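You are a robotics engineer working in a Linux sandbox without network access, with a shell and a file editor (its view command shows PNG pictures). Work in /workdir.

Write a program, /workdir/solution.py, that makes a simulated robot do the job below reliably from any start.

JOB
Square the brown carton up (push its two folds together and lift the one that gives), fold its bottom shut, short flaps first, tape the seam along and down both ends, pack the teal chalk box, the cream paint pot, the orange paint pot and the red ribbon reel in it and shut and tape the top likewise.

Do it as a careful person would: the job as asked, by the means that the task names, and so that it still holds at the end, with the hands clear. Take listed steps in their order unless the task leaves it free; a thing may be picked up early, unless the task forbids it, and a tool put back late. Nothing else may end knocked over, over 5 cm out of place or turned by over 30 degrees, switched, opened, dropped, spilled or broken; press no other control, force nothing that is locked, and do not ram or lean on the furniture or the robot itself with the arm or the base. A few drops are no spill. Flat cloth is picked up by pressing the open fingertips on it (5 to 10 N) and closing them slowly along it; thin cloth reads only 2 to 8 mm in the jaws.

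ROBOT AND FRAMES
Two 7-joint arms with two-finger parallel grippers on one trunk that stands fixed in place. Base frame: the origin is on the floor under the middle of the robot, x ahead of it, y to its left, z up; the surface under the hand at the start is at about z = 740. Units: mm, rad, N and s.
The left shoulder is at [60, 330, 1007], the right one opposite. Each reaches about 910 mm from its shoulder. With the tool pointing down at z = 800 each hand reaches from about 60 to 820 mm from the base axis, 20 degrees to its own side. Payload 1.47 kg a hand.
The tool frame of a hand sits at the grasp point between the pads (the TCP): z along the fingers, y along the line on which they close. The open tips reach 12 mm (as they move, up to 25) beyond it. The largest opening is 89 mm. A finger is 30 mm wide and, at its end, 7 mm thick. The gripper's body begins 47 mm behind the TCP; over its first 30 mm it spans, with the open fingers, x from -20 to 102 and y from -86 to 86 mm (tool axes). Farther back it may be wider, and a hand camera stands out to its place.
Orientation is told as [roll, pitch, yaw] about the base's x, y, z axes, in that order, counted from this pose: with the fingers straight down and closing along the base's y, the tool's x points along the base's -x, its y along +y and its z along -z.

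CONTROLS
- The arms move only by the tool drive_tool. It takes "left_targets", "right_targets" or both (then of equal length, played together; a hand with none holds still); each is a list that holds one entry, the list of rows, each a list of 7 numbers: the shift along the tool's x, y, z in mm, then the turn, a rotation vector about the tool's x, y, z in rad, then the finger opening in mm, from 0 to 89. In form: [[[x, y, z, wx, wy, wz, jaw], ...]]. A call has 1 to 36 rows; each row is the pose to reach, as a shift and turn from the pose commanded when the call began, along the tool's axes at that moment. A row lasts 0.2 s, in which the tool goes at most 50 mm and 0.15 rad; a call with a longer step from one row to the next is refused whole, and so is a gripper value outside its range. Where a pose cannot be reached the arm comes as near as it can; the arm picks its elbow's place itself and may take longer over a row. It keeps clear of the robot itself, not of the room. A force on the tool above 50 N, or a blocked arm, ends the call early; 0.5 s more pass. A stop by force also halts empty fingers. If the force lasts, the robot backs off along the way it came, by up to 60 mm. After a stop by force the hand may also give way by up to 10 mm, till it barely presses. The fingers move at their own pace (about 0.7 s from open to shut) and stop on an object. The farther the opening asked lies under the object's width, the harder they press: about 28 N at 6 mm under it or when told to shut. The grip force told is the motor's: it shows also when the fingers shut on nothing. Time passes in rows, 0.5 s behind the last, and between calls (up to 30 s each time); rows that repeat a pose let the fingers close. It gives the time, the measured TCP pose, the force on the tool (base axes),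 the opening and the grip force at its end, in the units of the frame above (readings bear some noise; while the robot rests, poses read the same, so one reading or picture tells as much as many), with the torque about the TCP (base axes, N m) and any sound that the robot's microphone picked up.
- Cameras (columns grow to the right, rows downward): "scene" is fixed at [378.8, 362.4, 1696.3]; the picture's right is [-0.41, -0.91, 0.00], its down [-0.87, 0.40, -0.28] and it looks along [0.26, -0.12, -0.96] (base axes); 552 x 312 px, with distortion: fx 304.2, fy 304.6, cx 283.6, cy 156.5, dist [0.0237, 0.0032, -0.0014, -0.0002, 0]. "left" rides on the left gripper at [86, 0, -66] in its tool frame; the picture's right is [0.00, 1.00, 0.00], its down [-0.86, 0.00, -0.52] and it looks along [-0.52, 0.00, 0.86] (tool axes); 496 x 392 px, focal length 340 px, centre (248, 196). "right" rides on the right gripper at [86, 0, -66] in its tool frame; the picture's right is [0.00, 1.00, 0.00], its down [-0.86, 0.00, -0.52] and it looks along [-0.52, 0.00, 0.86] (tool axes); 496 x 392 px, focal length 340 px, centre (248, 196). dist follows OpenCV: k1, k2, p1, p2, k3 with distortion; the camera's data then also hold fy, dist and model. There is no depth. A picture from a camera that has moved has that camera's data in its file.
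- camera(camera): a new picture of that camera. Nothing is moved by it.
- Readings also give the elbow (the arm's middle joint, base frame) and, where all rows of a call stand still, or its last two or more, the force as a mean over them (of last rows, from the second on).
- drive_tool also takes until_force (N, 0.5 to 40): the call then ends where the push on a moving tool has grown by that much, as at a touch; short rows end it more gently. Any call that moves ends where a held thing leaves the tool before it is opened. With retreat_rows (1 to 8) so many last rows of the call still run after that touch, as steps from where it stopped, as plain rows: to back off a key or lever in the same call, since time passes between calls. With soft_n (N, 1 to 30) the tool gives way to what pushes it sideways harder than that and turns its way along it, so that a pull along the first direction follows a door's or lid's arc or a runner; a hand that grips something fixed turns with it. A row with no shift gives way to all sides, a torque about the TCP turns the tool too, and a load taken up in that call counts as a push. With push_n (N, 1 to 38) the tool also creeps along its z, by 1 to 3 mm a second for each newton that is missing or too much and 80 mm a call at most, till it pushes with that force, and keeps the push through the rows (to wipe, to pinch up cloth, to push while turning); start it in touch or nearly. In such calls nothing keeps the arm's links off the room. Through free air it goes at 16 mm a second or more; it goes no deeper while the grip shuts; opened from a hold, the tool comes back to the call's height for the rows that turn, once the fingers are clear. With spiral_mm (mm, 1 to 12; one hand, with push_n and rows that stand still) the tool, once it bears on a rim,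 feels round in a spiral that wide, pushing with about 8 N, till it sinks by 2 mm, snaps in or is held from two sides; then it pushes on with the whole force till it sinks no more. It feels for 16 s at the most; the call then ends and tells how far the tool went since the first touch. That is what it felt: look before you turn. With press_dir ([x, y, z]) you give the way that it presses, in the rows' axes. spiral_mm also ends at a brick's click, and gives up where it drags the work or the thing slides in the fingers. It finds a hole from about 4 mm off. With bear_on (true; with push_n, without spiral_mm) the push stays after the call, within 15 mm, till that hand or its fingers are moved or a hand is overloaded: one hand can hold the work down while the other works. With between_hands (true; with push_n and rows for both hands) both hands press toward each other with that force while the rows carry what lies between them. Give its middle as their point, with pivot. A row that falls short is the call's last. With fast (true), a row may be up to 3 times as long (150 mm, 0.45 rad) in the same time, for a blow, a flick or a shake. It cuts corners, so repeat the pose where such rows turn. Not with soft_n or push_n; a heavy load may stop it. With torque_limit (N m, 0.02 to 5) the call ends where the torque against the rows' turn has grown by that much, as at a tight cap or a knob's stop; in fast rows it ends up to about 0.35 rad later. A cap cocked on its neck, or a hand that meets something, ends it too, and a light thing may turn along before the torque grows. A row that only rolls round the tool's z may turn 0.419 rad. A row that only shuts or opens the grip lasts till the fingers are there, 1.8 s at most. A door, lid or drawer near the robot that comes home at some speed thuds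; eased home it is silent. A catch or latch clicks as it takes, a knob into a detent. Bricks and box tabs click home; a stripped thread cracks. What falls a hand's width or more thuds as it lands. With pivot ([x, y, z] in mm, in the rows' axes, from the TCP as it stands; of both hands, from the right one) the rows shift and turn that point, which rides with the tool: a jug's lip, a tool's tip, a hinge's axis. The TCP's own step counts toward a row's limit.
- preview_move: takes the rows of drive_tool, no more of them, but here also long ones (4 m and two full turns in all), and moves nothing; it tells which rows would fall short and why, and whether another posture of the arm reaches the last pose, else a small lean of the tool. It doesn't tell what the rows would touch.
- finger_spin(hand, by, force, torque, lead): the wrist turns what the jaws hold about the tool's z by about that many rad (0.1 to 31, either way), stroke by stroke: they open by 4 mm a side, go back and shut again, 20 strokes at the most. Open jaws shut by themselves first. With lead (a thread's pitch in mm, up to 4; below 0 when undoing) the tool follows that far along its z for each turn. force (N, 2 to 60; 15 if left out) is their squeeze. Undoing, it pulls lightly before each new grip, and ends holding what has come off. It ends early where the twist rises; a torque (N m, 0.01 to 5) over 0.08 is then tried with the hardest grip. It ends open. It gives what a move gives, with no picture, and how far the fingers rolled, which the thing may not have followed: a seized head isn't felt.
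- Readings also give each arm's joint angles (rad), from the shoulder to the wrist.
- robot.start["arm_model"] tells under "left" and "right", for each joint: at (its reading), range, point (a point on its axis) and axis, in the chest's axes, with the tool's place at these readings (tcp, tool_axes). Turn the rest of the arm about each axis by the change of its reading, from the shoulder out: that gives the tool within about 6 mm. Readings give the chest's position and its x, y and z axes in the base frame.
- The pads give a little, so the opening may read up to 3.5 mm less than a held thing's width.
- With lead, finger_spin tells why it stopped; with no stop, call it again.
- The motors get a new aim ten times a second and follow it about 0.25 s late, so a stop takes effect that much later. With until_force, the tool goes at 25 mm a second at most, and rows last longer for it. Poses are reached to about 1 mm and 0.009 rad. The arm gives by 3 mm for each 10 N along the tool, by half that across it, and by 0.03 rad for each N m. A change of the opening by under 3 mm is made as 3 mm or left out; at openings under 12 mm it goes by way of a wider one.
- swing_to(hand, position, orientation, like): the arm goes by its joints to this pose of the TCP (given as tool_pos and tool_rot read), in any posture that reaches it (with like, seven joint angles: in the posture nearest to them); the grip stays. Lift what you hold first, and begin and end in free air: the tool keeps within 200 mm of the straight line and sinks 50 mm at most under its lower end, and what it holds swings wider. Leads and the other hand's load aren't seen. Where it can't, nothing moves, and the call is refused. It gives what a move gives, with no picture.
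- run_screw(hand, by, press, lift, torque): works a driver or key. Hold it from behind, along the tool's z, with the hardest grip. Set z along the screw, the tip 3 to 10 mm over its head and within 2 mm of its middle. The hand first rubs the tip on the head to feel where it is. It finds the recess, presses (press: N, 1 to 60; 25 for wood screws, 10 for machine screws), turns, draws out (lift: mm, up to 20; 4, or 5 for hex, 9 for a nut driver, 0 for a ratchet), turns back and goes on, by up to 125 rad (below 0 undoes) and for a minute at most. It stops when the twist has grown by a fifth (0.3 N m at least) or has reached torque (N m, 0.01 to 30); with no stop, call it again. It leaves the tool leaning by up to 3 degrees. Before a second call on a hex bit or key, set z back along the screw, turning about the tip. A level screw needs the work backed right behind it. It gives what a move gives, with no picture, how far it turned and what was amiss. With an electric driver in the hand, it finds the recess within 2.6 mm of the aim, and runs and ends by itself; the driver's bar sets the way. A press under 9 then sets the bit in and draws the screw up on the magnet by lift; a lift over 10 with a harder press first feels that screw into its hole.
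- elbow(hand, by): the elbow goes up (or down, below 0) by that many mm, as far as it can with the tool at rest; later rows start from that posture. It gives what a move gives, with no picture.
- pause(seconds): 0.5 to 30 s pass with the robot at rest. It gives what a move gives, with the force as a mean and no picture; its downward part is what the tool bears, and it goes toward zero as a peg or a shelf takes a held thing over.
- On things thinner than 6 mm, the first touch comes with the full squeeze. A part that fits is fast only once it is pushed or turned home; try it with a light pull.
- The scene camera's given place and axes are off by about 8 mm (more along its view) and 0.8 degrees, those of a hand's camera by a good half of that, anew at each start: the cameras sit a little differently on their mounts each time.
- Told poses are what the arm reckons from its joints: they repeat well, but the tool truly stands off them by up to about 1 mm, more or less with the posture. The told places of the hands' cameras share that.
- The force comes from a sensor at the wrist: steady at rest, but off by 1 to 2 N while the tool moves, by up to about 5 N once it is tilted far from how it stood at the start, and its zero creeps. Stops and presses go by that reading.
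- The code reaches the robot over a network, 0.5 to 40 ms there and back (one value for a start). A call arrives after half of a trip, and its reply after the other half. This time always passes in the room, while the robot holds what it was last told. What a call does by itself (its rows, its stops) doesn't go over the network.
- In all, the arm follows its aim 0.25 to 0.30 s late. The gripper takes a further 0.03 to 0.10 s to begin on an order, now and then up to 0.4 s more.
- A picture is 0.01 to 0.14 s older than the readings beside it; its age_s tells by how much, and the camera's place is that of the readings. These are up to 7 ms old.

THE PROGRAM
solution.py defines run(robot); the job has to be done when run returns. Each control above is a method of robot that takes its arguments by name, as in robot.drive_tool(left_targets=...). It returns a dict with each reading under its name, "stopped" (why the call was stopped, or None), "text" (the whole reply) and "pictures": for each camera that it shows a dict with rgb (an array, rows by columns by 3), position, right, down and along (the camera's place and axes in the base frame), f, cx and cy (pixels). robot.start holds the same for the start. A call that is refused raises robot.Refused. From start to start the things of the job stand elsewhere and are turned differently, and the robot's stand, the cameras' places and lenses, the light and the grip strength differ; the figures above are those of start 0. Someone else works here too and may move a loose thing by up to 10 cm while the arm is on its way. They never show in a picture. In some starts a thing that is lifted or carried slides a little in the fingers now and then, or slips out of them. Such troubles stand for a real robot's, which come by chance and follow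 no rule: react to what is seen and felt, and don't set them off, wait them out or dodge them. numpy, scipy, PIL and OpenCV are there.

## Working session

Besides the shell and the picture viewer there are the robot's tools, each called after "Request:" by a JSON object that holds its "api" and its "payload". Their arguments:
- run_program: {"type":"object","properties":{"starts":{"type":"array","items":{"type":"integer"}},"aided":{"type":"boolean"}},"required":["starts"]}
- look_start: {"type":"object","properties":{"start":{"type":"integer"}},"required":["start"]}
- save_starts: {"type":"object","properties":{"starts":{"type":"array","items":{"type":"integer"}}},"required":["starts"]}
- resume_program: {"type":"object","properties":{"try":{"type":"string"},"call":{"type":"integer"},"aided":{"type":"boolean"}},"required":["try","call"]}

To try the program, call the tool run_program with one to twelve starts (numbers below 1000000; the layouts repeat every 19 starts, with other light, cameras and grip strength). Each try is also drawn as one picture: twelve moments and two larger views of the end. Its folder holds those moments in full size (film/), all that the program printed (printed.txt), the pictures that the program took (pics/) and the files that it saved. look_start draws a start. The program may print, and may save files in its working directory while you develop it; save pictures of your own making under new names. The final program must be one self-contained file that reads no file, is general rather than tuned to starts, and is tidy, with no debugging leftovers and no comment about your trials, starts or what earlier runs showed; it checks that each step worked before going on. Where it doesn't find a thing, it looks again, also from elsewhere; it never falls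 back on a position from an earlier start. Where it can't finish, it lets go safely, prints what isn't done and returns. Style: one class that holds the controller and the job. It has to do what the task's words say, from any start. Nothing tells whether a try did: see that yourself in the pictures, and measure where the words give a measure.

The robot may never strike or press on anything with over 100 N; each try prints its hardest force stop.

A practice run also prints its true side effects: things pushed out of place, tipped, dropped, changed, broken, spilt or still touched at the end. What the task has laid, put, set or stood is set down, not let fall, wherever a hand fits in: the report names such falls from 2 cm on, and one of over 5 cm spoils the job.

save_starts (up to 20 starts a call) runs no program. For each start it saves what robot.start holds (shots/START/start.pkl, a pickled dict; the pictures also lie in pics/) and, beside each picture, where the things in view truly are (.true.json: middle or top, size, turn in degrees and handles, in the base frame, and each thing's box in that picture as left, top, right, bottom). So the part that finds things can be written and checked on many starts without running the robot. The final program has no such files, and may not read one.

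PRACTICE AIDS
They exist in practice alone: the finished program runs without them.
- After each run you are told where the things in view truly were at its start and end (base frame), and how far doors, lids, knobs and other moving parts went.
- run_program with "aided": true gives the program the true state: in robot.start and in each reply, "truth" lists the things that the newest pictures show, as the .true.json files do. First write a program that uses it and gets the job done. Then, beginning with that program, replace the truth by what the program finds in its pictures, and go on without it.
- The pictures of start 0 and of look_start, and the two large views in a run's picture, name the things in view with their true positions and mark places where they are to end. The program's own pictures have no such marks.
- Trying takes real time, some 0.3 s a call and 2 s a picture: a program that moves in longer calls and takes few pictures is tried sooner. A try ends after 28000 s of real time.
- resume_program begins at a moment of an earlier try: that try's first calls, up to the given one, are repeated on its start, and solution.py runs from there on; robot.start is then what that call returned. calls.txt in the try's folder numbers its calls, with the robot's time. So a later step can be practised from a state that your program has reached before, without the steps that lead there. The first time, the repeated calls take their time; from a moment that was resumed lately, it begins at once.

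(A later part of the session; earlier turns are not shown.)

```bash
cd /workdir && wc -l src/*.py && cat src/g_tape.py
```

```text
   127 src/a_head.py
   145 src/a_shapes.py
   390 src/b_motion.py
   170 src/c_eyes.py
    38 src/c_room.py
   263 src/d_find.py
   283 src/e_square.py
    75 src/f_flaps.py
   279 src/g_tape.py
   151 src/h_pack.py
  1921 total
    # Taping

    def gun_ways(self, slid=0.0):
        """The hand on the lying gun's handle, with the handle lifted, and on the way to standing the gun on its nose.

        slid is how far the gun has slid out of the fingers.
        """
        place = self.places['tape gun']
        middle, u, v = axes(place, GUN_HEIGHT)
        grip, nose = (middle + turn(Z, place[2]) @ point for point in (GUN_GRIP - X * slid, NOSE))
        arms = [turn(v, 27 + more) @ (grip - nose) for more in range(0, 36, 5)]
        lifted = vec(*grip[:2], nose[2] + arms[0][2])
        drawn = u * np.clip(np.linalg.norm((grip - self.chain['right']['point'][0])[:2]) - 500, 0, 100)
        tipping = [(lifted + arm - arms[0] - drawn * k / 7, tool(place[2], 20 - 5 * k), 0) for k, arm in enumerate(arms)]
        return (grip, tool(place[2], 20), 20), (lifted, tool(place[2], 20), 20), tipping[1:]

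    def measure_seat(self):
        """Notes how the gun sits in the fingers, where it may have slid, by where the hub of its roll shows."""
        position, rotation = self.pose('right')

        def hub(values):
            basis = rotation @ tool(0, values[3]).T
            return placed(GUN[1:2], position - basis @ values[:3], basis)

        views = [{**self.view('right'), 'darkest': -9}]
        for back, lean in itertools.product((0, 12, -10, 24, 36), (45, 35, 55)):
            values, share = self.fit(hub, (*(GUN_SEAT[0] - X * back), lean), (10, 3, 4, 4), views, (40, 20, 10, 4))
            if share > 0.7:
                self.seat = (vec(values[0], GUN_SEAT[0][1], values[2]), tool(0, values[3]))
                return
        raise Unfinished("the tape gun doesn't sit in the hand as it should")

    def take_gun(self):
        for _ in range(5):
            grip, lifted, tipping = self.gun_ways()
            views = self.look(1060, right=(grip[0] + Z * 130, grip[1], 89))
            place = self.spot_gun(views)
            if place is None or np.linalg.norm(place - self.places['tape gun']) > 15:
                self.find('tape gun')
                continue
            self.places['tape gun'] = place
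            grip, lifted, tipping = self.gun_ways()
            self.move('right', (grip[0] + Z * 50, grip[1], 46), step=20)
            if self.move('right', grip[:2], step=4, until_force=6):
                self.grip('right', 20)
                if 17 < self.width('right') < 26:
                    self.move('right', lifted, step=6)
                    self.grip('right', 0)
                    if self.width('right') > 15:
                        self.held['right'], self.seat, self.gun_home = ('tape gun', self.width('right')), GUN_SEAT, place
                        self.move('right', *tipping, step=10, spin=0.05)
                        self.fly(pace=0.5, right=self.within_reach('right', raised(self.aim['right'], 60)))
                        return
            self.grip('right', 46)
            self.shift('right', Z * 80, step=15)
            self.find('tape gun')
        raise Unfinished("the tape gun couldn't be picked up")

    def put_gun_back(self):
        grip, lifted, tipping = self.gun_ways(GUN_SEAT[0][0] - self.seat[0][0])
        self.fly(990, 0.6, right=raised(tipping[-1], 25))
        self.move('right', *tipping[::-1], (lifted[0] - Z * 8, lifted[1]), step=6, spin=0.05)
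        del self.held['right']
        self.grip('right', 20)
        self.move('right', grip, step=6)
        self.grip('right', 46)
        self.shift('right', Z * 100, step=20)
        self.gun_home = None

    def flip_gun(self):
        """Lifts the upside-down gun by its handle's end until it hangs, and lays it on its plate where it belongs."""
        end, u, yaw = handle_end(self.gun_home), along(self.gun_home[2]), self.gun_home[2]
        near = end - u * np.clip(np.linalg.norm((end - self.chain['right']['point'][0])[:2]) - 420, 0, 100)
        self.fly(TABLE + 310, 0.4, right=(near + u * 80 + Z * 279, tool(yaw, -20), 0))
        for lean in (25, 35, 45):
            self.move('right', (near + u * 200 + Z * 264, tool(yaw, lean)), step=10, spin=0.05)
            self.touch('right', -Z * 50, 4)
            length = self.aim['right'][0][2] - TABLE
            arc = [(near + u * (200 - length * sin(a)) + Z * (length * cos(a) + a / 8 - 31),) for a in (10, 20, 30, 40)]
            if self.move('right', *arc, (near + Z * 60,), step=5, until_force=15):
                break
            self.move('right', (vec(*self.aim['right'][0][:2], TABLE + 295),), step=10)
        self.move('right', (end + Z * 15,), (end,), step=5, until_force=15)
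        self.places['tape gun'] = self.gun_home

    def drag_gun(self, swing, twist, lean):
        """Slides the gun by its handle's end to where it can turn, turns it, and brings it home if that is all.

        twist is the hand's yaw against the gun's. A gun that stands on edge is rolled onto its plate.
        """
        start, rest = self.places['tape gun'], self.gun_rest
        yaw = start[2] + swing
        last = [(*self.gun_home[:2], yaw)] if not rest and abs(wrap(yaw - self.gun_home[2])) < 5 else []

        def option(pivot):
            route, length = route_through(start, (*pivot, start[2]), (*pivot, yaw), *last)
            ways = [(handle_end(place, rest) + Z * 10, tool(place[2] + twist, lean * max(0, 1 - k / 7)), 0)
                    for k, place in enumerate(route)]
            if rest % 180:
                rolled = turn(along(yaw), -50 * sin(rest)) @ ways[-1][1]
                ways += [raised(ways[-1], 14), (ways[-1][0] - along(yaw + 90) * 20 * sin(rest) + Z * 9, rolled, 0)]
            balls = [gun_balls(place, rest) for place in route[3:]]
            return (ways, route[-1]), length / 50, balls, {'right': ways[:2:-3]}

        pivots = itertools.product(max(self.front + 70, 430) + np.arange(0, 181, 30), self.side - np.arange(690, 841, 25))
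        (ways, place), _ = self.choose(map(option, [*pivots, self.gun_home[:2]]), self.around('tape gun'))
        self.move('right', *ways, step=5, spin=0.05, until_force=12)
        self.places['tape gun'] = place

    def towards_room(self, point):
        """The direction from a point to the free part of the table on the carton's right."""
        return unit(vec(self.front + 150 - point[0], self.side - 770 - point[1], 0))

    def upset_gun(self):
        """Presses on the red of a gun that leans on something or stands on its nose, and draws it into the open."""
        point = (self.places['tape gun'] + self.gun_home) / 2
        for _ in range(3):
            view, = self.overhead('right', *point[:2], 400)
            patches = [patch for patch in self.blobs(view, 'red', 60) if 400 < self.side - patch[1] < 960]
            self.ensure(patches, "the tape gun wasn't found")
            point = min(patches, key=lambda patch: np.linalg.norm((patch - point)[:2]))
        self.slide('right', 'tape gun', vec(*point[:2], TABLE + 220), self.towards_room(point) * 80, 210)

    def shove_gun(self):
        """Slides a gun that the hand can't take into the open; one that stands on edge is laid over that way."""
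        place, rest = self.places['tape gun'], self.gun_rest
        top, u, v = axes(place, 2 * GUN_RESTS[rest][1])
        way = self.towards_room(place)
        self.slide('right', 'tape gun', top + u * 30, v * np.sign(v @ way) * 70 if rest % 180 else way * 100)

    def regrip_gun(self):
        """Takes the gun by its handle's end and turns it over or drags it; False if there is no room for that."""
        place, rest = self.places['tape gun'], self.gun_rest
        end, options = handle_end(place, rest), []
        bearing = heading(end - self.chain['right']['point'][0])
        flip = rest == 180 and abs(wrap(place[2] - bearing)) > 40
        swing = 0 if flip else np.clip(wrap(self.gun_home[2] - place[2] + 180 * (rest == 180)), -100, 100)
        for back, askew, lean in itertools.product((180,) if flip else (0, 180), (0, -9, 9), range(-48, 49, 12)):
            way = (end, tool(place[2] + back + askew, lean), 50)
            winding = max(abs(wrap(place[2] + back - bearing) + part) for part in (0, swing))
            cost = abs(lean) / 10 + abs(askew) / 3 + max(0, winding - 130)
            options.append(((way, back, lean), cost, [], {'right': [way, raised(way, 60)]}))
        roll = (*gun_balls(place, rest)[0, :2], 0, 0, 0, 60, TABLE + (112 if rest % 180 else 60))
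        (way, back, lean), room = self.choose(options, self.around('tape gun') + [roll])
        if room < 0:
            return False
        self.fly(1000, right=raised(way, 60))
        try:
            if not self.move('right', way, step=4, until_force=6):
                return False
            self.grip('right', 0)
            if not 17 < self.width('right') < 38:
                return False
            self.held['right'] = ('tape gun', self.width('right'))
            if flip:
                self.flip_gun()
            else:
                self.drag_gun(swing, back, lean)
            return True
        finally:
            self.held.pop('right', None)
            self.grip('right', 56)
            self.shift('right', self.aim['right'][1][:, 2] * -50 + Z * 30, step=10)

    def fetch_gun(self):
        """Brings the gun back to its place after a fall."""
        for _ in range(9):
            try:
                self.find('tape gun')
                away = self.gun_home - self.find('tape gun')
            except Unfinished:
                self.upset_gun()
                continue
            if not self.gun_rest and np.linalg.norm(away[:2]) < 25 and abs(wrap(away[2])) < 12:
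                return
            if not self.regrip_gun():
                self.shove_gun()
        raise Unfinished("the tape gun couldn't be brought back")

    def roller_way(self, s, h, slope, aside=0.0):
        """The hand with the roller at s along the seam, h over the carton's top and aside to the seam's left."""
        top, u, v = axes(self.carton, WAIST[self.shape] + HEIGHT / 2 + CARD)
        return gun_pose(self.seat, top + u * s + v * aside + Z * h, u, slope)

    def lay_tape(self):
        """Rolls tape up the far wall, along the seam and down the near wall, and cuts it there."""
        top, u, v = axes(self.carton, WAIST[self.shape] + HEIGHT / 2 + CARD)

        def roll(*stages, step=8, spin=0.08, **options):
            ways = [self.roller_way(*stage) for stage in stages]
            self.ensure(self.move('right', *ways, step=step, spin=spin, rest=3, **options), "the tape gun didn't get along")
            return self.force('right') - zero

        def wall_press(side, h, slope, s, give):
            for _ in range(5):
                missing = 5.2 - side * roll((side * s, h, slope), step=4) @ u
                if abs(missing) < 0.3:
                    break
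                s -= np.clip(missing * give, -7, 7)
            self.ensure(missing < 1.2, "the tape gun didn't meet the carton's wall")
            return s

        zero = self.force('right')
        roll((140, -49, 88), until_force=6)
        zero = self.force('right')
        s = wall_press(1, -49, 88, 118, 2.3)
        roll((s, -8, 88))
        roll(*((s + ds, h, 88) for ds, h in ((0.5, 0.6), (1.5, 4), (2.2, 7), (1.3, 9), (-1.4, 10.5), (-5.5, 11))), step=4)
        level = 14.5
        for s, slope in ((103, 88), (103, 88), (80, 86), (55, 84), (20, 70), (-30, 60), (-70, 55), (-108, 50)):
            give = 0.45 + 2.1 * cos(slope + 9) ** 2
            level += (roll((s, level - 7.5 * give, slope))[2] - 7.5) * give
            if s == 55:
                start = self.aim['left'][0]
                self.move('left', (start + Z * 30, None, 44), (start + Z * 60 + v * 170,), step=25)
        rotation = frame(-Z * cos(20) - v * sin(20), u)
        corner = (top + v * 45 + u * 30 - rotation @ vec(0, -9, tip_reach(0)), rotation, 0)
        self.move('left', raised(corner, 60), raised(corner, 6), step=20, rest=3)
        self.press('left', -Z, 15, 0.4, self.force('left'), 6)
        roll((-112, 24, 50), (-132, 14, 36), (-134, -12, 34), step=6, spin=0.05)
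        zero = self.force('right')
        s = wall_press(-1, -12, 34, 121.5, 1.4)
        for h in (-26, -42):
            s -= (5.2 + roll((-s, h, 34)) @ u) * 1.4
        self.heard = []
        for slope in range(38, 63, 4):
            if np.linalg.norm(roll((-s, -42, slope))) > 9 or any('snap' in sound for sound in self.heard):
                break

    def withdraw_gun(self):
        """Takes the gun off the carton, lets go of the carton and brings the gun to its right side."""
        top, u, v = axes(self.carton, WAIST[self.shape] + HEIGHT / 2 + CARD)
        basis = self.aim['right'][1] @ self.seat[1].T
        s, aside, h = (self.aim['right'][0] + basis @ (ROLLER - self.seat[0]) - top) @ np.column_stack([u, v, Z])
        slope = math.degrees(math.acos(basis[:, 0] @ u))
        if h < 0:
            s, h = np.sign(s) * 152, h + 10
        self.move('right', self.roller_way(s, h, slope, aside), self.roller_way(s, 45, slope, aside), step=15)
        self.shift('left', Z * 60, step=20)
        self.park('left')
        self.move('right', self.roller_way(max(s, 40), 50, 80, -170), step=20, spin=0.06)

    def is_taped(self):
        """Whether the pictures show tape along the seam and down both ends."""
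        views = self.find_carton(self.shape, *((*self.carton[:3], *form) for form in (TAPED, FOLDED)),
                                 spread=(15, 15, 6, 2, 1, 2))
        top, u, v = axes(self.carton, WAIST[self.shape] + HEIGHT / 2 + CARD)

        walls = [[top + u * side * (LENGTH / 2 + CARD) - Z * h for h in range(12, 45, 4)] for side in (-1, 1)]
        aslant = frame(v * sin(50) - Z * cos(50), u)
        ends = self.look(1100, left=viewpoint(walls[0][0], self.carton[2] + 132, 45, 300), right=self.within_reach(
            'right', (walls[1][0] + aslant @ (vec(155, 0, -225) - CAMERA_PLACE), aslant, 89)))
        self.shown = [max(self.covered(view, 'orange', top + np.outer(range(-100, 101, 10), u)) for view in views + ends)]
        self.shown += [self.covered(view, 'orange', wall) for view, wall in zip(ends, walls)]
        return min(self.shown) > 0.75

    def tape(self):
        if self.gun_home is not None:
            self.park('left')
            self.fetch_gun()
            self.gun_home = None
            self.find_carton_afresh()
        self.shut()
        if self.carton[5] > 70 and self.is_taped():
            return
        self.park('left')
        self.take_gun()
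        self.hold_flaps()
        self.ensure(self.fly(1000, 0.6, right=self.roller_way(145, -45, 88, -130)), "the tape gun can't be brought to the carton")
        self.measure_seat()
        self.ensure(self.seat[0][0] > GUN_SEAT[0][0] - 18, "the tape gun has slid too far")
        try:
            self.lay_tape()
        finally:
            self.withdraw_gun()
        self.measure_seat()
        self.put_gun_back()
        self.ensure(self.is_taped(), "the tape doesn't run along the seam and down both ends")
```

```bash
cd /workdir && cat src/a_head.py src/a_shapes.py
```

```text
"""Squares up a flat carton, tapes its bottom, packs four things in it and tapes its top.

Lengths are in mm and angles in degrees. A pose is (position, rotation matrix); a way point is
(position, rotation matrix, jaw opening). A place on the table is (x, y, yaw).
"""
import contextlib
import functools
import itertools
import math
import re

import cv2
import numpy as np
from scipy.optimize import least_squares
from scipy.spatial.transform import Rotation

X, Y, Z = np.eye(3)
HANDS = ('left', 'right')
TOOL_DOWN = np.diag([-1.0, 1.0, -1.0])
TABLE = 740.0
CAMERA_PLACE, CAMERA_TILT = np.array([86.0, 0.0, -66.0]), 31.1
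FINGER_EDGE = 13.6
PARKED = {'left': np.array([400.0, 260.0, 1100.0]), 'right': np.array([380.0, -280.0, 1100.0])}


def vec(*values):
    return np.array(values, float)


def unit(v):
    return np.asarray(v, float) / np.linalg.norm(v)


def sin(angle):
    return math.sin(math.radians(angle))


def cos(angle):
    return math.cos(math.radians(angle))


def wrap(angle):
    return (angle + 180) % 360 - 180


def heading(v):
    return math.degrees(math.atan2(v[1], v[0]))


def along(yaw):
    return vec(cos(yaw), sin(yaw), 0)


def turn(axis, angle):
    return Rotation.from_rotvec(unit(axis) * math.radians(angle)).as_matrix()


def rotation_between(a, b):
    """Rotation vector, in a's axes, that takes orientation a to b."""
    return Rotation.from_matrix(a.T @ b).as_rotvec()


def frame(z, x):
    """The orientation with this z axis and its x axis as near to x as can be."""
    z = unit(z)
    x = unit(x - z * np.dot(x, z))
    return np.column_stack([x, np.cross(z, x), z])


def axes(place, height=0.0):
    """The point at this height over a place on the table, and the place's two level axes."""
    return vec(place[0], place[1], TABLE + height), along(place[2]), along(place[2] + 90)


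def tip_reach(opening):
    """How far the fingertips reach beyond the TCP."""
    return math.sqrt(55 ** 2 - (opening / 2 - 9) ** 2) - 29.9


def tool(yaw, lean=0.0):
    """Fingers down and the camera towards yaw; with a lean the fingers point to the camera's side."""
    return frame(-Z * cos(lean) + along(yaw) * sin(lean), along(yaw))


def viewpoint(target, yaw=0.0, tilt=0.0, distance=400.0):
    """The way point from which the camera sees a target, from the side at yaw and tilt off the vertical."""
    rotation = tool(yaw, CAMERA_TILT - tilt - 4)
    return target + (Z * cos(tilt) + along(yaw) * sin(tilt)) * distance - rotation @ CAMERA_PLACE, rotation, 89


def palm_frame(out, tilt, forth=-Z, camera=1):
    """Both fingers' side edges face against out and lean in by tilt; the camera is outside (1) or inside (-1)."""
    return frame(forth * cos(tilt) - out * sin(tilt), out * camera)


def palm(point, out, tilt, forth=-Z, camera=1):
    """The way point that sets the inner corners of the half open fingertips on both sides of a point."""
    rotation = palm_frame(out, tilt, forth, camera)
    return point - rotation @ vec(-FINGER_EDGE * camera, 0, tip_reach(60)), rotation, 60


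def on_flap(hinge, out, fold, lever, rotation, opening=0, off=0.0):
    """The way point with the fingertips on the outside of a flap that is folded so far, at lever from its hinge."""
    normal = out * cos(fold) + Z * sin(fold)
    bulk = 15 * abs(rotation[:, 0] @ normal) + (opening / 2 + 5) * abs(rotation[:, 1] @ normal)
    tip = hinge + (Z * cos(fold) - out * sin(fold)) * lever + normal * (3.5 + off + bulk)
    return tip - rotation[:, 2] * tip_reach(opening), rotation, opening


def raised(way, by):
    return (way[0] + Z * by, *way[1:])


def route_through(*stops):
    """Places on the table along straight legs between these, and the length of it all."""
    legs = list(zip(np.array(stops), np.array(stops[1:])))
    return ([a + (b - a) * part for a, b in legs for part in np.arange(1, 9) / 8],
            sum(np.linalg.norm((b - a)[:2]) for a, b in legs))


def swing_of(direction):
    """The shortest rotation that takes straight down to this direction."""
    axis = np.cross(-Z, direction)
    if np.linalg.norm(axis) < 1e-9:
        return np.eye(3)
    return turn(axis, math.degrees(math.acos(np.clip(-direction[2], -1, 1))))

# Shapes: each is a list of convex bodies (corner points, colour); one without a colour hides those before it.

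LENGTH, WIDTH, HEIGHT, CARD = 220.0, 150.0, 96.0, 3.5
FLAP, FLAT = 75.0, 2.0
# The goods: colour, size, and place in the carton (-1 at its near end, 0 in its middle, 1 at its far end).
GOODS = {'teal chalk box': ('teal', (88, 50, 24), 0), 'cream paint pot': ('cream', (47, 47, 54), -1),
         'orange paint pot': ('orange', (47, 47, 54), 1), 'red ribbon reel': ('red', (54, 54, 31), 0)}
COLOURS = {'card': (0.46, 0.04), 'orange': (1.05, 0.07), 'red': (0.72, -0.35), 'teal': (-0.42, 0.19),
           'cream': (0.13, 0.03)}
CORNERS = np.array(list(itertools.product((0, 1), repeat=3)), float)


def brick(corner, *edges):
    return corner + CORNERS @ np.array(edges)


def drum(x, y, radius, low, high):
    return np.array([(x + radius * cos(a), y + radius * sin(a), z) for a in range(0, 360, 15) for z in (low, high)])


def placed(bodies, origin, rotation):
    return [(points @ rotation.T + origin, colour) for points, colour in bodies]


def tube(corner=90.0, upper=(0, 0), lower=(0, 0)):
    """The carton about its middle: x along the long walls, z along the tube.

    corner is the angle between its walls; upper and lower tell how far the (short, long) flaps are folded.
    """
    slant = along(corner) * WIDTH
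    ring = np.array([0 * X, X * LENGTH, X * LENGTH + slant, slant]) - (X * LENGTH + slant) / 2
    bodies = []
    for i, start in enumerate(ring):
        side = ring[(i + 1) % 4] - start
        forth = unit(side)
        out = vec(forth[1], -forth[0], 0)
        bodies.append(brick(start - Z * HEIGHT / 2, side, out * CARD, Z * HEIGHT))
        for up, folds in ((Z, upper), (-Z, lower)):
            fold = folds[1 - i % 2]
            hinge = start + forth * 3 + up * (HEIGHT / 2 - CARD * (i % 2))
            bodies.append(brick(hinge, side - forth * 6, (out * cos(fold) + up * sin(fold)) * CARD,
                                (up * cos(fold) - out * sin(fold)) * FLAP))
    return [(body, 'card') for body in bodies]


def lying_tube(values):
    """The carton on a long wall, at (x, y, yaw, corner angle); the flat blank is one such."""
    middle, u, v = axes(values, CARD + sin(values[3]) * WIDTH / 2)
    return placed(tube(values[3]), middle, np.column_stack([u, Z, -v]))


def flat_blank(values):
    return lying_tube((*values, FLAT))


def standing_tube(values):
    """The carton on its open flaps, at (x, y, yaw, corner angle, folds of the short and long upper flaps)."""
    return placed(tube(values[3], values[4:6]), axes(values, WAIST[standing_tube])[0], turn(Z, values[2]))


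def carton_on_end(values):
    """The carton on a short wall with its shut end ahead, at (x, y, yaw, corner angle)."""
    middle, u, v = axes(values, LENGTH / 2 + CARD)
    return placed(tube(values[3], (90, 90)), middle, np.column_stack([-Z, v, u]) @ turn(Z, 90 - values[3]))


def upright_carton(values):
    """The carton on its shut bottom; values as for the standing tube."""
    return placed(tube(values[3], values[4:6], (90, 90)), axes(values, WAIST[upright_carton])[0], turn(Z, values[2]))


WAIST = {standing_tube: 124.0, carton_on_end: 113.5, upright_carton: 51.5}
# How the walls and flaps may stand: the values that follow a shape's place.
OPEN, SHORT_FOLDED, FOLDED, TAPED = (90, 0, 0), (90, 65, 3), (90, 86, 42), (90, 90, 90)
FORMS = {lying_tube: [(82,), (60,), (40,), (20,), (FLAT,)], carton_on_end: [(90,)],
         standing_tube: [OPEN, SHORT_FOLDED, FOLDED, TAPED], upright_carton: [OPEN, SHORT_FOLDED, FOLDED, TAPED]}


def good(name, tipped=False):
    """The shape of one of the goods, as a function of its place, and its size; it may lie tipped over."""
    colour, size, _ = GOODS[name]
    length, width, height = size
    if length > width:
        body = brick(-vec(*size) / 2, *np.diag(size))
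    else:
        body = drum(0, 0, width / 2 - 0.5, -height / 2, height / 2)
    if tipped:
        rotation = turn(Y if height > width else X, 90)
        body, size = body @ rotation.T, np.abs(rotation @ size).round()
    return lambda place: placed([(body, colour)], axes(place, size[2] / 2)[0], turn(Z, place[2])), size


# The tape gun in its own axes: x from the handle to the roller, z along the roller.
GUN_HUB = vec(35.7, 10.3, 0)
GUN = [(drum(*GUN_HUB[:2], 53.3, -23, 24.5), 'orange'), (drum(*GUN_HUB[:2], 36.1, 24.4, 24.9), 'red'),
       (brick(vec(-152, -27.2, -16), X * 128, Y * 21.4, Z * 31), 'red')]
GUN_PLATE = (np.array([(-38, -33, -28), (-38, 23, -28), (68, 23, -28), (144, -46, -28), (137, -53, -28)], float), None)
# Points on the roll and on the handle that show however the gun lies.
GUN_MARKS = [(np.array([GUN_HUB + along(a) * 48 for a in range(30, 151, 15)]), 'orange'),
             (np.array([(x, -17, 0) for x in range(-145, -45, 12)], float), 'red')]
GUN_HEIGHT = 29.0
ROLLER, NOSE, GUN_GRIP, HANDLE_END = vec(141.5, -51, 0), vec(150, -17, -29), vec(-48, -17, 1), vec(-120, -17, 0)
GUN_SEAT = (vec(-55, -17, -2), tool(0, 45))
# The ways in which the gun rests, by its roll about the handle: how far its nose is raised, and its height.
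GUN_RESTS = {0: (0, GUN_HEIGHT), 180: (4, 27), 90: (7, 45), -90: (21, 50)}


def lying_gun(place, rest=0, bodies=None):
    """The gun in one of its rests, or other bodies that are given in its axes."""
    pitch, height = GUN_RESTS[rest]
    bodies = bodies or {0: GUN, 180: [GUN[0], GUN[2], GUN_PLATE]}.get(rest, [GUN[0], GUN[2]])
    return placed(bodies, axes(place, height)[0], turn(Z, place[2]) @ turn(Y, -pitch) @ turn(X, rest))


def handle_end(place, rest=0):
    """Where the hand takes the gun to bring it back after a fall."""
    return axes(place, 31)[0] + turn(Z, place[2]) @ turn(X, rest) @ HANDLE_END * (1, 1, 0)


def gun_balls(place, rest):
    """Balls on the table that make up the lying gun's footprint."""
    balls = np.array([(*GUN_HUB, 54), (*ROLLER, 13), (100, -25, 0, 25), (-140, -17, 0, 12), (-80, -17, 0, 12)])
    balls[:, :3] = axes(place)[0] + balls[:, :3] @ (turn(Z, place[2]) @ turn(X, rest)).T * (1, 1, 0)
    return balls


def gun_frame(u, slope):
    """The gun's axes with its roller across u and its handle raised by slope from the direction against u."""
    x = u * cos(slope) - Z * sin(slope)
    y = u * sin(slope) + Z * cos(slope)
    return np.column_stack([x, y, np.cross(x, y)])


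def gun_pose(seat, roller, u, slope):
    """The way point that puts the roller at a point; seat is the tool's pose in the gun's axes."""
    basis = gun_frame(u, slope)
    return roller + basis @ (seat[0] - ROLLER), basis @ seat[1], 0


# How far the blank slides while it opens.
SLIDE = 90.0
# The height of the carton's floor, and the hand's lean and yaw at each place in the carton.
FLOOR = 2 * CARD
STANCES = {-1: (-20, 0), 0: (8, -40), 1: (-20, -180)}
```

```bash
cd /workdir && cat src/b_motion.py
```

```text
class Unfinished(Exception):
    """A step of the job could not be done."""


class Slipped(Unfinished):
    """What a hand held has left its fingers."""


class CartonJob:
    """The controller of both arms, what they see, and the steps of the job."""

    def __init__(self, robot):
        self.robot = robot
        self.now = robot.start
        self.heard = []
        self.aim = {}
        self.jaw = {hand: min(89.0, robot.start[hand + '_width']) for hand in HANDS}
        self.chain = {hand: self.read_chain(robot.start['arm_model'][hand]) for hand in HANDS}
        self.mount = {hand: np.zeros(6) for hand in HANDS}
        self.grey = {}
        self.held = {}
        self.places = {}
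        self.sizes = {name: size for name, (_, size, _) in GOODS.items()}
        self.front = self.side = self.leaflet = self.station = None
        self.carton = self.shape = self.earlier = self.doubted = self.seat = self.taken = self.gun_home = None
        self.gun_rest = 0
        self.sync()

    # Readings

    def pose(self, hand):
        rotation = Rotation.from_euler('xyz', self.now[hand + '_tool_rot']).as_matrix()
        return vec(*self.now[hand + '_tool_pos']), rotation @ TOOL_DOWN

    def force(self, hand):
        return vec(*self.now[hand + '_ft_force'])

    def width(self, hand):
        return self.now[hand + '_width']

    def joints(self, hand):
        return vec(*self.now[hand + '_joint angles'])

    def sync(self, hands=HANDS):
        for hand in hands:
            self.aim[hand] = self.pose(hand)

    def note(self, reply):
        self.now = reply
        if reply.get('heard'):
            self.heard.append(reply['heard'])
        return reply

    # The arms' kinematics and the room that they take

    def read_chain(self, model):
        chest = vec(*self.now['chest position'])
        axis = np.array([unit(a) for a in model['axis']])
        cross = [np.cross(np.eye(3), a) for a in axis]
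        return dict(at=vec(*model['at']), range=np.array(model['range']).T, axis=axis, cross=cross,
                    cross2=[k @ k for k in cross], point=np.array(model['point']) + chest,
                    tcp=vec(*model['tcp']) + chest,
                    rotation=Rotation.from_matrix(np.array(model['tool_axes']).T).as_matrix())

    def forward(self, hand, q):
        """The tool's pose, and each joint's point and axis, at these joint angles."""
        chain = self.chain[hand]
        rotation, shift = np.eye(3), np.zeros(3)
        points, directions = np.empty((7, 3)), np.empty((7, 3))
        for i, angle in enumerate(q - chain['at']):
            points[i] = rotation @ chain['point'][i] + shift
            directions[i] = rotation @ chain['axis'][i]
            rotation = rotation + rotation @ (math.sin(angle) * chain['cross'][i]
                                              + (1 - math.cos(angle)) * chain['cross2'][i])
            shift = points[i] - rotation @ chain['point'][i]
        return rotation @ chain['tcp'] + shift, rotation @ chain['rotation'], points, directions

    @staticmethod
    def jacobian(at, _, points, directions):
        return np.vstack([np.cross(directions, at - points).T / 300, directions.T])

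    def refine(self, hand, position, rotation, q, third=0.15):
        """Joint angles near q for this pose, or None; third is how readily the third joint turns."""
        low, high = self.chain[hand]['range']
        for _ in range(25):
            at, facing, points, directions = self.forward(hand, q)
            error = np.r_[(position - at) / 300, facing @ rotation_between(facing, rotation)]
            if np.linalg.norm(error) < 2e-3:
                return q
            jacobian = self.jacobian(at, facing, points, directions)
            eased = jacobian.T * vec(1, 1, third, 1, 1, 1, 1)[:, None]
            step = eased @ np.linalg.solve(jacobian @ eased + 1e-3 * np.eye(6), error)
            q = np.clip(q + step * min(1, 0.4 / np.abs(step).max()), low + 0.04, high - 0.04)
        return None

    def inverse(self, hand, position, rotation):
        """Joint angles with the elbow up for this pose, or None if there are none."""
        sense = self.chain[hand]['axis'][0][2]
        wrist = position - rotation[:, 2] * 247 - self.chain[hand]['point'][0]
        roll = math.radians(heading(wrist) - self.twist(hand, position, rotation)) * sense
        for fifth, last in ((0, roll), (-1.7, -2), (1.7, 2), (-1.7, 1), (1.7, -1)) if np.linalg.norm(wrist) < 780 else ():
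            q = self.refine(hand, position, rotation, vec(math.radians(heading(wrist)) * sense, 0.1, 0, 2, fifth, 1, last))
            if q is not None:
                return q
        return None

    def within_reach(self, hand, way):
        """The way point, drawn towards the shoulder if the arm is too short for it."""
        outward = (way[0] - self.chain[hand]['point'][0]) * (1, 1, 0)
        for back in range(0, 180, 15) if np.linalg.norm(outward) > 450 else ():
            if self.inverse(hand, way[0] + unit(outward) * (10 - back), way[1]) is not None:
                return (way[0] - unit(outward) * back, *way[1:])
        return way

    def twist(self, hand, position, rotation):
        """The camera's yaw, counted so that the last joint needn't pass its limit."""
        yaw = heading((swing_of(rotation[:, 2]).T @ rotation)[:, 0])
        bearing = heading(position - rotation[:, 2] * 247 - self.chain[hand]['point'][0])
        return bearing + wrap(yaw - bearing)

    @staticmethod
    def hand_balls(position, rotation, opening):
        """Balls (x, y, z, radius) that make up a hand with its camera and wrist."""
        tip, half = tip_reach(opening), opening / 2
        balls = [(0, 0, -122, 40), (-30, 0, -103, 27), (89, 0, -80, 21), (55, 0, -92, 14),
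                 (0, 0, -170, 42), (0, 0, -215, 43), (0, 0, -262, 45)]
        for side in (-1, 1):
            balls += [(x, side * (half + 3), tip - 6, 6) for x in (-9, 9)]
            balls += [(0, side * (half + 9), tip - 32, 15), (0, side * (44 + 0.7 * half), -50, 13),
                      (0, side * 15, -80, 37)]
        balls = np.array(balls, float)
        balls[:, :3] = balls[:, :3] @ rotation.T + position
        return balls

    def arm_balls(self, hand, q):
        """Balls that make up the elbow and the forearm, which bows to the outer side."""
        _, _, points, directions = self.forward(hand, q)
        elbow, wrist = points[3], points[5]
        bow = directions[5] * (72 if hand == 'left' else -72)
        across = directions[3] * np.sign(directions[3][1])
        balls = [(*(elbow + across * side), 52) for side in ((-40, 62) if hand == 'left' else (-62, 40))]
        balls += [(*(elbow + (wrist - elbow) * part), 48) for part in (0.25, 0.45, 1)]
        balls += [(*(wrist + bow), 42), (*(wrist + bow + (elbow - wrist) * 0.25), 36)]
        return np.array(balls)

    @staticmethod
    def gap(balls, blocks):
        """Least gap between balls and upright blocks (x, y, yaw, half length, half width, rounding, top)."""
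        blocks = np.array(blocks, float)
        dx, dy = (balls[:, None, i] - blocks[:, i] for i in (0, 1))
        c, s = np.cos(np.radians(blocks[:, 2])), np.sin(np.radians(blocks[:, 2]))
        a, b = np.abs(dx * c + dy * s) - blocks[:, 3], np.abs(dy * c - dx * s) - blocks[:, 4]
        level = np.hypot(np.maximum(a, 0), np.maximum(b, 0)) + np.minimum(np.maximum(a, b), 0) - blocks[:, 5]
        up = balls[:, None, 2] - blocks[:, 6]
        outside = np.hypot(np.maximum(level, 0), np.maximum(up, 0))
        return float((outside + np.minimum(np.maximum(level, up), 0) - balls[:, None, 3]).min())

    # Moving

    def play(self, paths, **options):
        """Drives the hands through their rows; False if they fell short or ended at a touch that was felt for."""
        count = max(len(path) for path in paths.values())
        paths = {hand: path + path[-1:] * (count - len(path)) for hand, path in paths.items()}
        first = alarms = 0
        while first < count:
            targets = {}
            for hand, path in paths.items():
                origin, basis = self.aim[hand]
                targets[hand + '_targets'] = [[
                    [float(value) for value in (*(basis.T @ (p - origin)), *rotation_between(basis, r), jaw)]
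                    for p, r, jaw in path[first:first + 36]]]
            reply = self.note(self.robot.drive_tool(**targets, **options))
            for hand, path in paths.items():
                position, rotation, self.jaw[hand] = path[first:first + 36][-1]
                self.aim[hand] = (position, rotation)
            resting = {hand: [self.way(hand)] * count for hand in HANDS}
            if reply['stopped']:
                self.sync()
            self.check_hold()
            if reply['stopped']:
                row = re.search(r'row (\d+)', reply['stopped'])
                alarms += 1
                if 'left the tool' not in reply['stopped'] or not row or alarms > 4:
                    self.ensure('until_force' in options, "a hand met something")
                    return False
                paths = paths if options else {**resting, **paths}
                first += max(0, int(row.group(1)) - 2)
                continue
            short = [hand for hand in paths if 'out of reach' in reply['text'] and self.is_off(hand)]
            if short:
                self.sync(short)
                return False
            first += 36
        return True

    def check_hold(self):
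        for hand, (name, width) in list(self.held.items()):
            if self.width(hand) < width - 9:
                del self.held[hand]
                self.places[name] = vec(*self.pose(hand)[0][:2], 0)
                raise Slipped(f'the {name} slipped out of the hand')

    def is_off(self, hand):
        """Whether the tool stands farther from its aim than its load explains."""
        position, rotation = self.pose(hand)
        load = np.linalg.norm(self.force(hand))
        return (np.linalg.norm(position - self.aim[hand][0]) > 2 + 0.8 * load
                or np.linalg.norm(rotation_between(rotation, self.aim[hand][1])) > 0.015 + 0.008 * load)

    def way(self, hand, way=None):
        """A way point, completed from the hand's present aim."""
        present = (*self.aim[hand], self.jaw[hand])
        way = tuple(way or ()) + (None,) * 3
        return tuple(old if new is None else new for old, new in zip(present, way))

    @staticmethod
    def rows_for(a, b, step, spin):
        return max(1, math.ceil(max(np.linalg.norm(b[0] - a[0]) / step,
                                    np.linalg.norm(rotation_between(a[1], b[1])) / spin)))

    @staticmethod
    def between(a, b, count):
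        spin = rotation_between(a[1], b[1])
        return [(a[0] + (b[0] - a[0]) * part, a[1] @ Rotation.from_rotvec(spin * part).as_matrix(), b[2])
                for part in np.arange(1, count + 1) / count]

    def move(self, hand, *ways, step=30, spin=0.1, rest=0, **options):
        """Straight lines through the way points; step and spin are the most that a row may go."""
        path = [self.way(hand)]
        for way in ways:
            way = self.way(hand, way)
            path += self.between(path[-1], way, self.rows_for(path[-1], way, step, spin))
        return self.play({hand: path[1:] + path[-1:] * rest}, **options)

    def move_both(self, *pairs, step=30, spin=0.1, rest=0, **options):
        """As move, with a (left, right) pair of way points that are reached together."""
        paths = {hand: [self.way(hand)] for hand in HANDS}
        for pair in pairs:
            ends = {hand: self.way(hand, way) for hand, way in zip(HANDS, pair)}
            count = max(self.rows_for(paths[hand][-1], ends[hand], step, spin) for hand in HANDS)
            for hand in HANDS:
                paths[hand] += self.between(paths[hand][-1], ends[hand], count)
        return self.play({hand: path[1:] + path[-1:] * rest for hand, path in paths.items()}, **options)

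    def shift(self, hand, by, **options):
        return self.move(hand, (self.aim[hand][0] + by,), **options)

    def grip(self, hand, opening):
        return self.move(hand, (None, None, opening), rest=1)

    def touch(self, hand, by, force):
        """Moves gently until the hand meets something; False if it doesn't."""
        self.shift(hand, by, step=2, until_force=force)
        return bool(self.now['stopped'])

    def press(self, hand, direction, force, give, zero, most=4.0):
        """Moves along a direction until the hand pushes with a force; give is the mm that a newton takes."""
        for _ in range(7):
            missing = force + (self.force(hand) - zero) @ direction
            if abs(missing) < 1.5:
                return True
            self.shift(hand, direction * np.clip(missing * give, -most, most), step=3, rest=3)
        return False

    def flight(self, hand, goal, height, pace):
        """Rows that rise to a height, cross over and come down to the goal, easing in and out."""
        start, goal = self.way(hand), self.way(hand, goal)
        twists = [self.twist(hand, *start[:2]), self.twist(hand, *goal[:2])]
        sense = self.chain[hand]['axis'][0][2]
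        q = self.joints(hand)
        if abs(q[6]) > 2.2:
            twists[0] += 360 * round((math.degrees((q[0] - q[6]) * sense) - twists[0]) / 360)
        high = [self.within_reach(hand, raised(way, height - way[0][2]))[0] if height > way[0][2] else way[0]
                for way in (start, goal)]

        def crossing(part):
            facing = unit(start[1][:, 2] * (1 - part) + goal[1][:, 2] * part)
            return (high[0] + (high[1] - high[0]) * part,
                    swing_of(facing) @ tool(twists[0] + (twists[1] - twists[0]) * part), goal[2])

        course = self.between(start, (high[0], *start[1:]), 20)
        course += [crossing(part) for part in np.arange(1, 61) / 60]
        course += self.between((high[1], *goal[1:]), goal, 20)
        course.insert(0, start)
        cost = np.cumsum([0] + [max(np.linalg.norm(b[0] - a[0]) / 45,
                                    np.linalg.norm(rotation_between(a[1], b[1])) / 0.135, 1e-6)
                                for a, b in zip(course, course[1:])]) / pace
        speeds = np.ones(math.ceil(cost[-1]) + 3)
        for stop in range(0, 200, 36):
            for offset, speed in ((0, 0.3), (-1, 0.3), (1, 0.7), (-2, 0.7)):
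                if 0 <= stop + offset < len(speeds):
                    speeds[stop + offset] = speed
        speeds = np.r_[speeds, np.ones(len(speeds) // 18), 0.7, 0.3]
        rows = []
        for at in np.interp(np.cumsum(speeds) / speeds.sum() * cost[-1], cost, np.arange(len(cost))):
            i = min(int(at), len(course) - 2)
            a, b = course[i], course[i + 1]
            spin = Rotation.from_rotvec(rotation_between(a[1], b[1]) * (at - i)).as_matrix()
            rows.append((a[0] + (b[0] - a[0]) * (at - i), a[1] @ spin, b[2]))
        return rows

    def fly(self, height=0.0, pace=1.0, **goals):
        """Takes one hand or both through free air to their goals."""
        for hand in goals:
            self.unwind(hand)
        paths = {hand: self.flight(hand, goal, height, pace) for hand, goal in goals.items()}
        for hand, rows in paths.items():
            self.set_elbow(hand, rows)
        if self.play(paths):
            for hand in goals:
                self.set_elbow(hand)
            return True
        return len(goals) > 1 and all([self.fly(height, pace, **{hand: goal}) for hand, goal in goals.items()])

    def wall_room(self, q):
        """The gap between the left arm and the wall."""
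        return (self.side or 475) + 10 - (self.arm_balls('left', q) @ (0, 1, 0, 1)).max()

    def postures(self, hand, position, rotation, q):
        """Chains of joint angles that lead from q to other places of the elbow, with the tool at rest."""
        yield [q]
        for sense in (-1, 1):
            chain, way = [q], vec(-1, 0, 1, 0, 0, 0, 0) * sense
            for _ in range(4):
                free = np.linalg.svd(self.jacobian(*self.forward(hand, chain[-1])))[2][-1]
                way = free * np.sign(free @ way)
                chain = chain + [self.refine(hand, position, rotation, chain[-1] + way * 0.45, 1)]
                if chain[-1] is None:
                    break
                yield chain

    def rehearse(self, hand, chain, rows):
        """The joint angles that follow a chain as the tool goes through rows, or None if it can't."""
        for row in rows:
            chain = chain + [self.refine(hand, *row[:2], chain[-1], 1)]
            if chain[-1] is None:
                return None
        return np.array(chain)

    def best_posture(self, hand, way, q, rows):
        """(ease, chain, course) for the posture from which the arm keeps off the wall and its wrist stays bent."""
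        best = (-999, [q], np.array([q]))
        for chain in self.postures(hand, *way[:2], q):
            course = self.rehearse(hand, chain, rows)
            if course is None:
                continue
            later = course[len(chain) - 1:]
            room = min(map(self.wall_room, course[min(1, len(course) - 1):])) if hand == 'left' else np.inf
            swivel = max(abs(self.forward(hand, angles)[3][3, 2]) for angles in (*later[::4], later[-1]))
            ease = -max(0, 34 - room) ** 2 / 20 - 150 * max(0, swivel - 0.35) ** 2
            ease -= 10 * max(0, abs(later[-1, 2]) - 0.2) + 40 * np.clip(0.45 - later[:, 5].min(), 0, 0.7)
            ease -= 30 * max(0, np.abs(later[:, 4]).max() - 2.5) + 100 * (later[-1, 5] < 0 and abs(later[-1, 4]) > 1.5)
            ease -= 100 * max(0, np.abs(later[:, 6]).max() - 2.8) + (len(chain) + 1 if len(chain) > 1 else 0)
            if ease > best[0]:
                best = (ease, chain, later)
            if best[0] > -3:
                break
        return best

    def swing(self, hand, position, rotation, q):
        """Brings the arm into the posture nearest to these joint angles; False if that is refused."""
        try:
            self.note(self.robot.swing_to(
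                hand=hand, position=position.tolist(), like=q.tolist(),
                orientation=Rotation.from_matrix(rotation @ TOOL_DOWN).as_euler('xyz').tolist()))
        except self.robot.Refused:
            return False
        self.aim[hand] = (position, rotation)
        self.check_hold()
        self.ensure(not self.now['stopped'], "the arm met something")
        return True

    def set_elbow(self, hand, rows=()):
        """Swings the elbow, which drifts as the arm moves, to its best place for the coming rows."""
        chain = self.best_posture(hand, self.aim[hand], self.joints(hand), rows)[1]
        all(self.swing(hand, *self.aim[hand], q) for q in chain[1:])

    def unwind(self, hand):
        """Takes an empty hand up and out of a posture in which its wrist has folded over."""
        q = self.joints(hand)
        if hand not in self.held and abs(q[4]) > (2.8 if q[5] > 0 else 1.5):
            self.shift(hand, Z * max(0, 1100 - self.aim[hand][0][2]))
            self.swing(hand, PARKED[hand], tool(0), self.inverse(hand, PARKED[hand], tool(0)))

    @staticmethod
    def ensure(condition, trouble):
        if not condition:
            raise Unfinished(trouble)
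```

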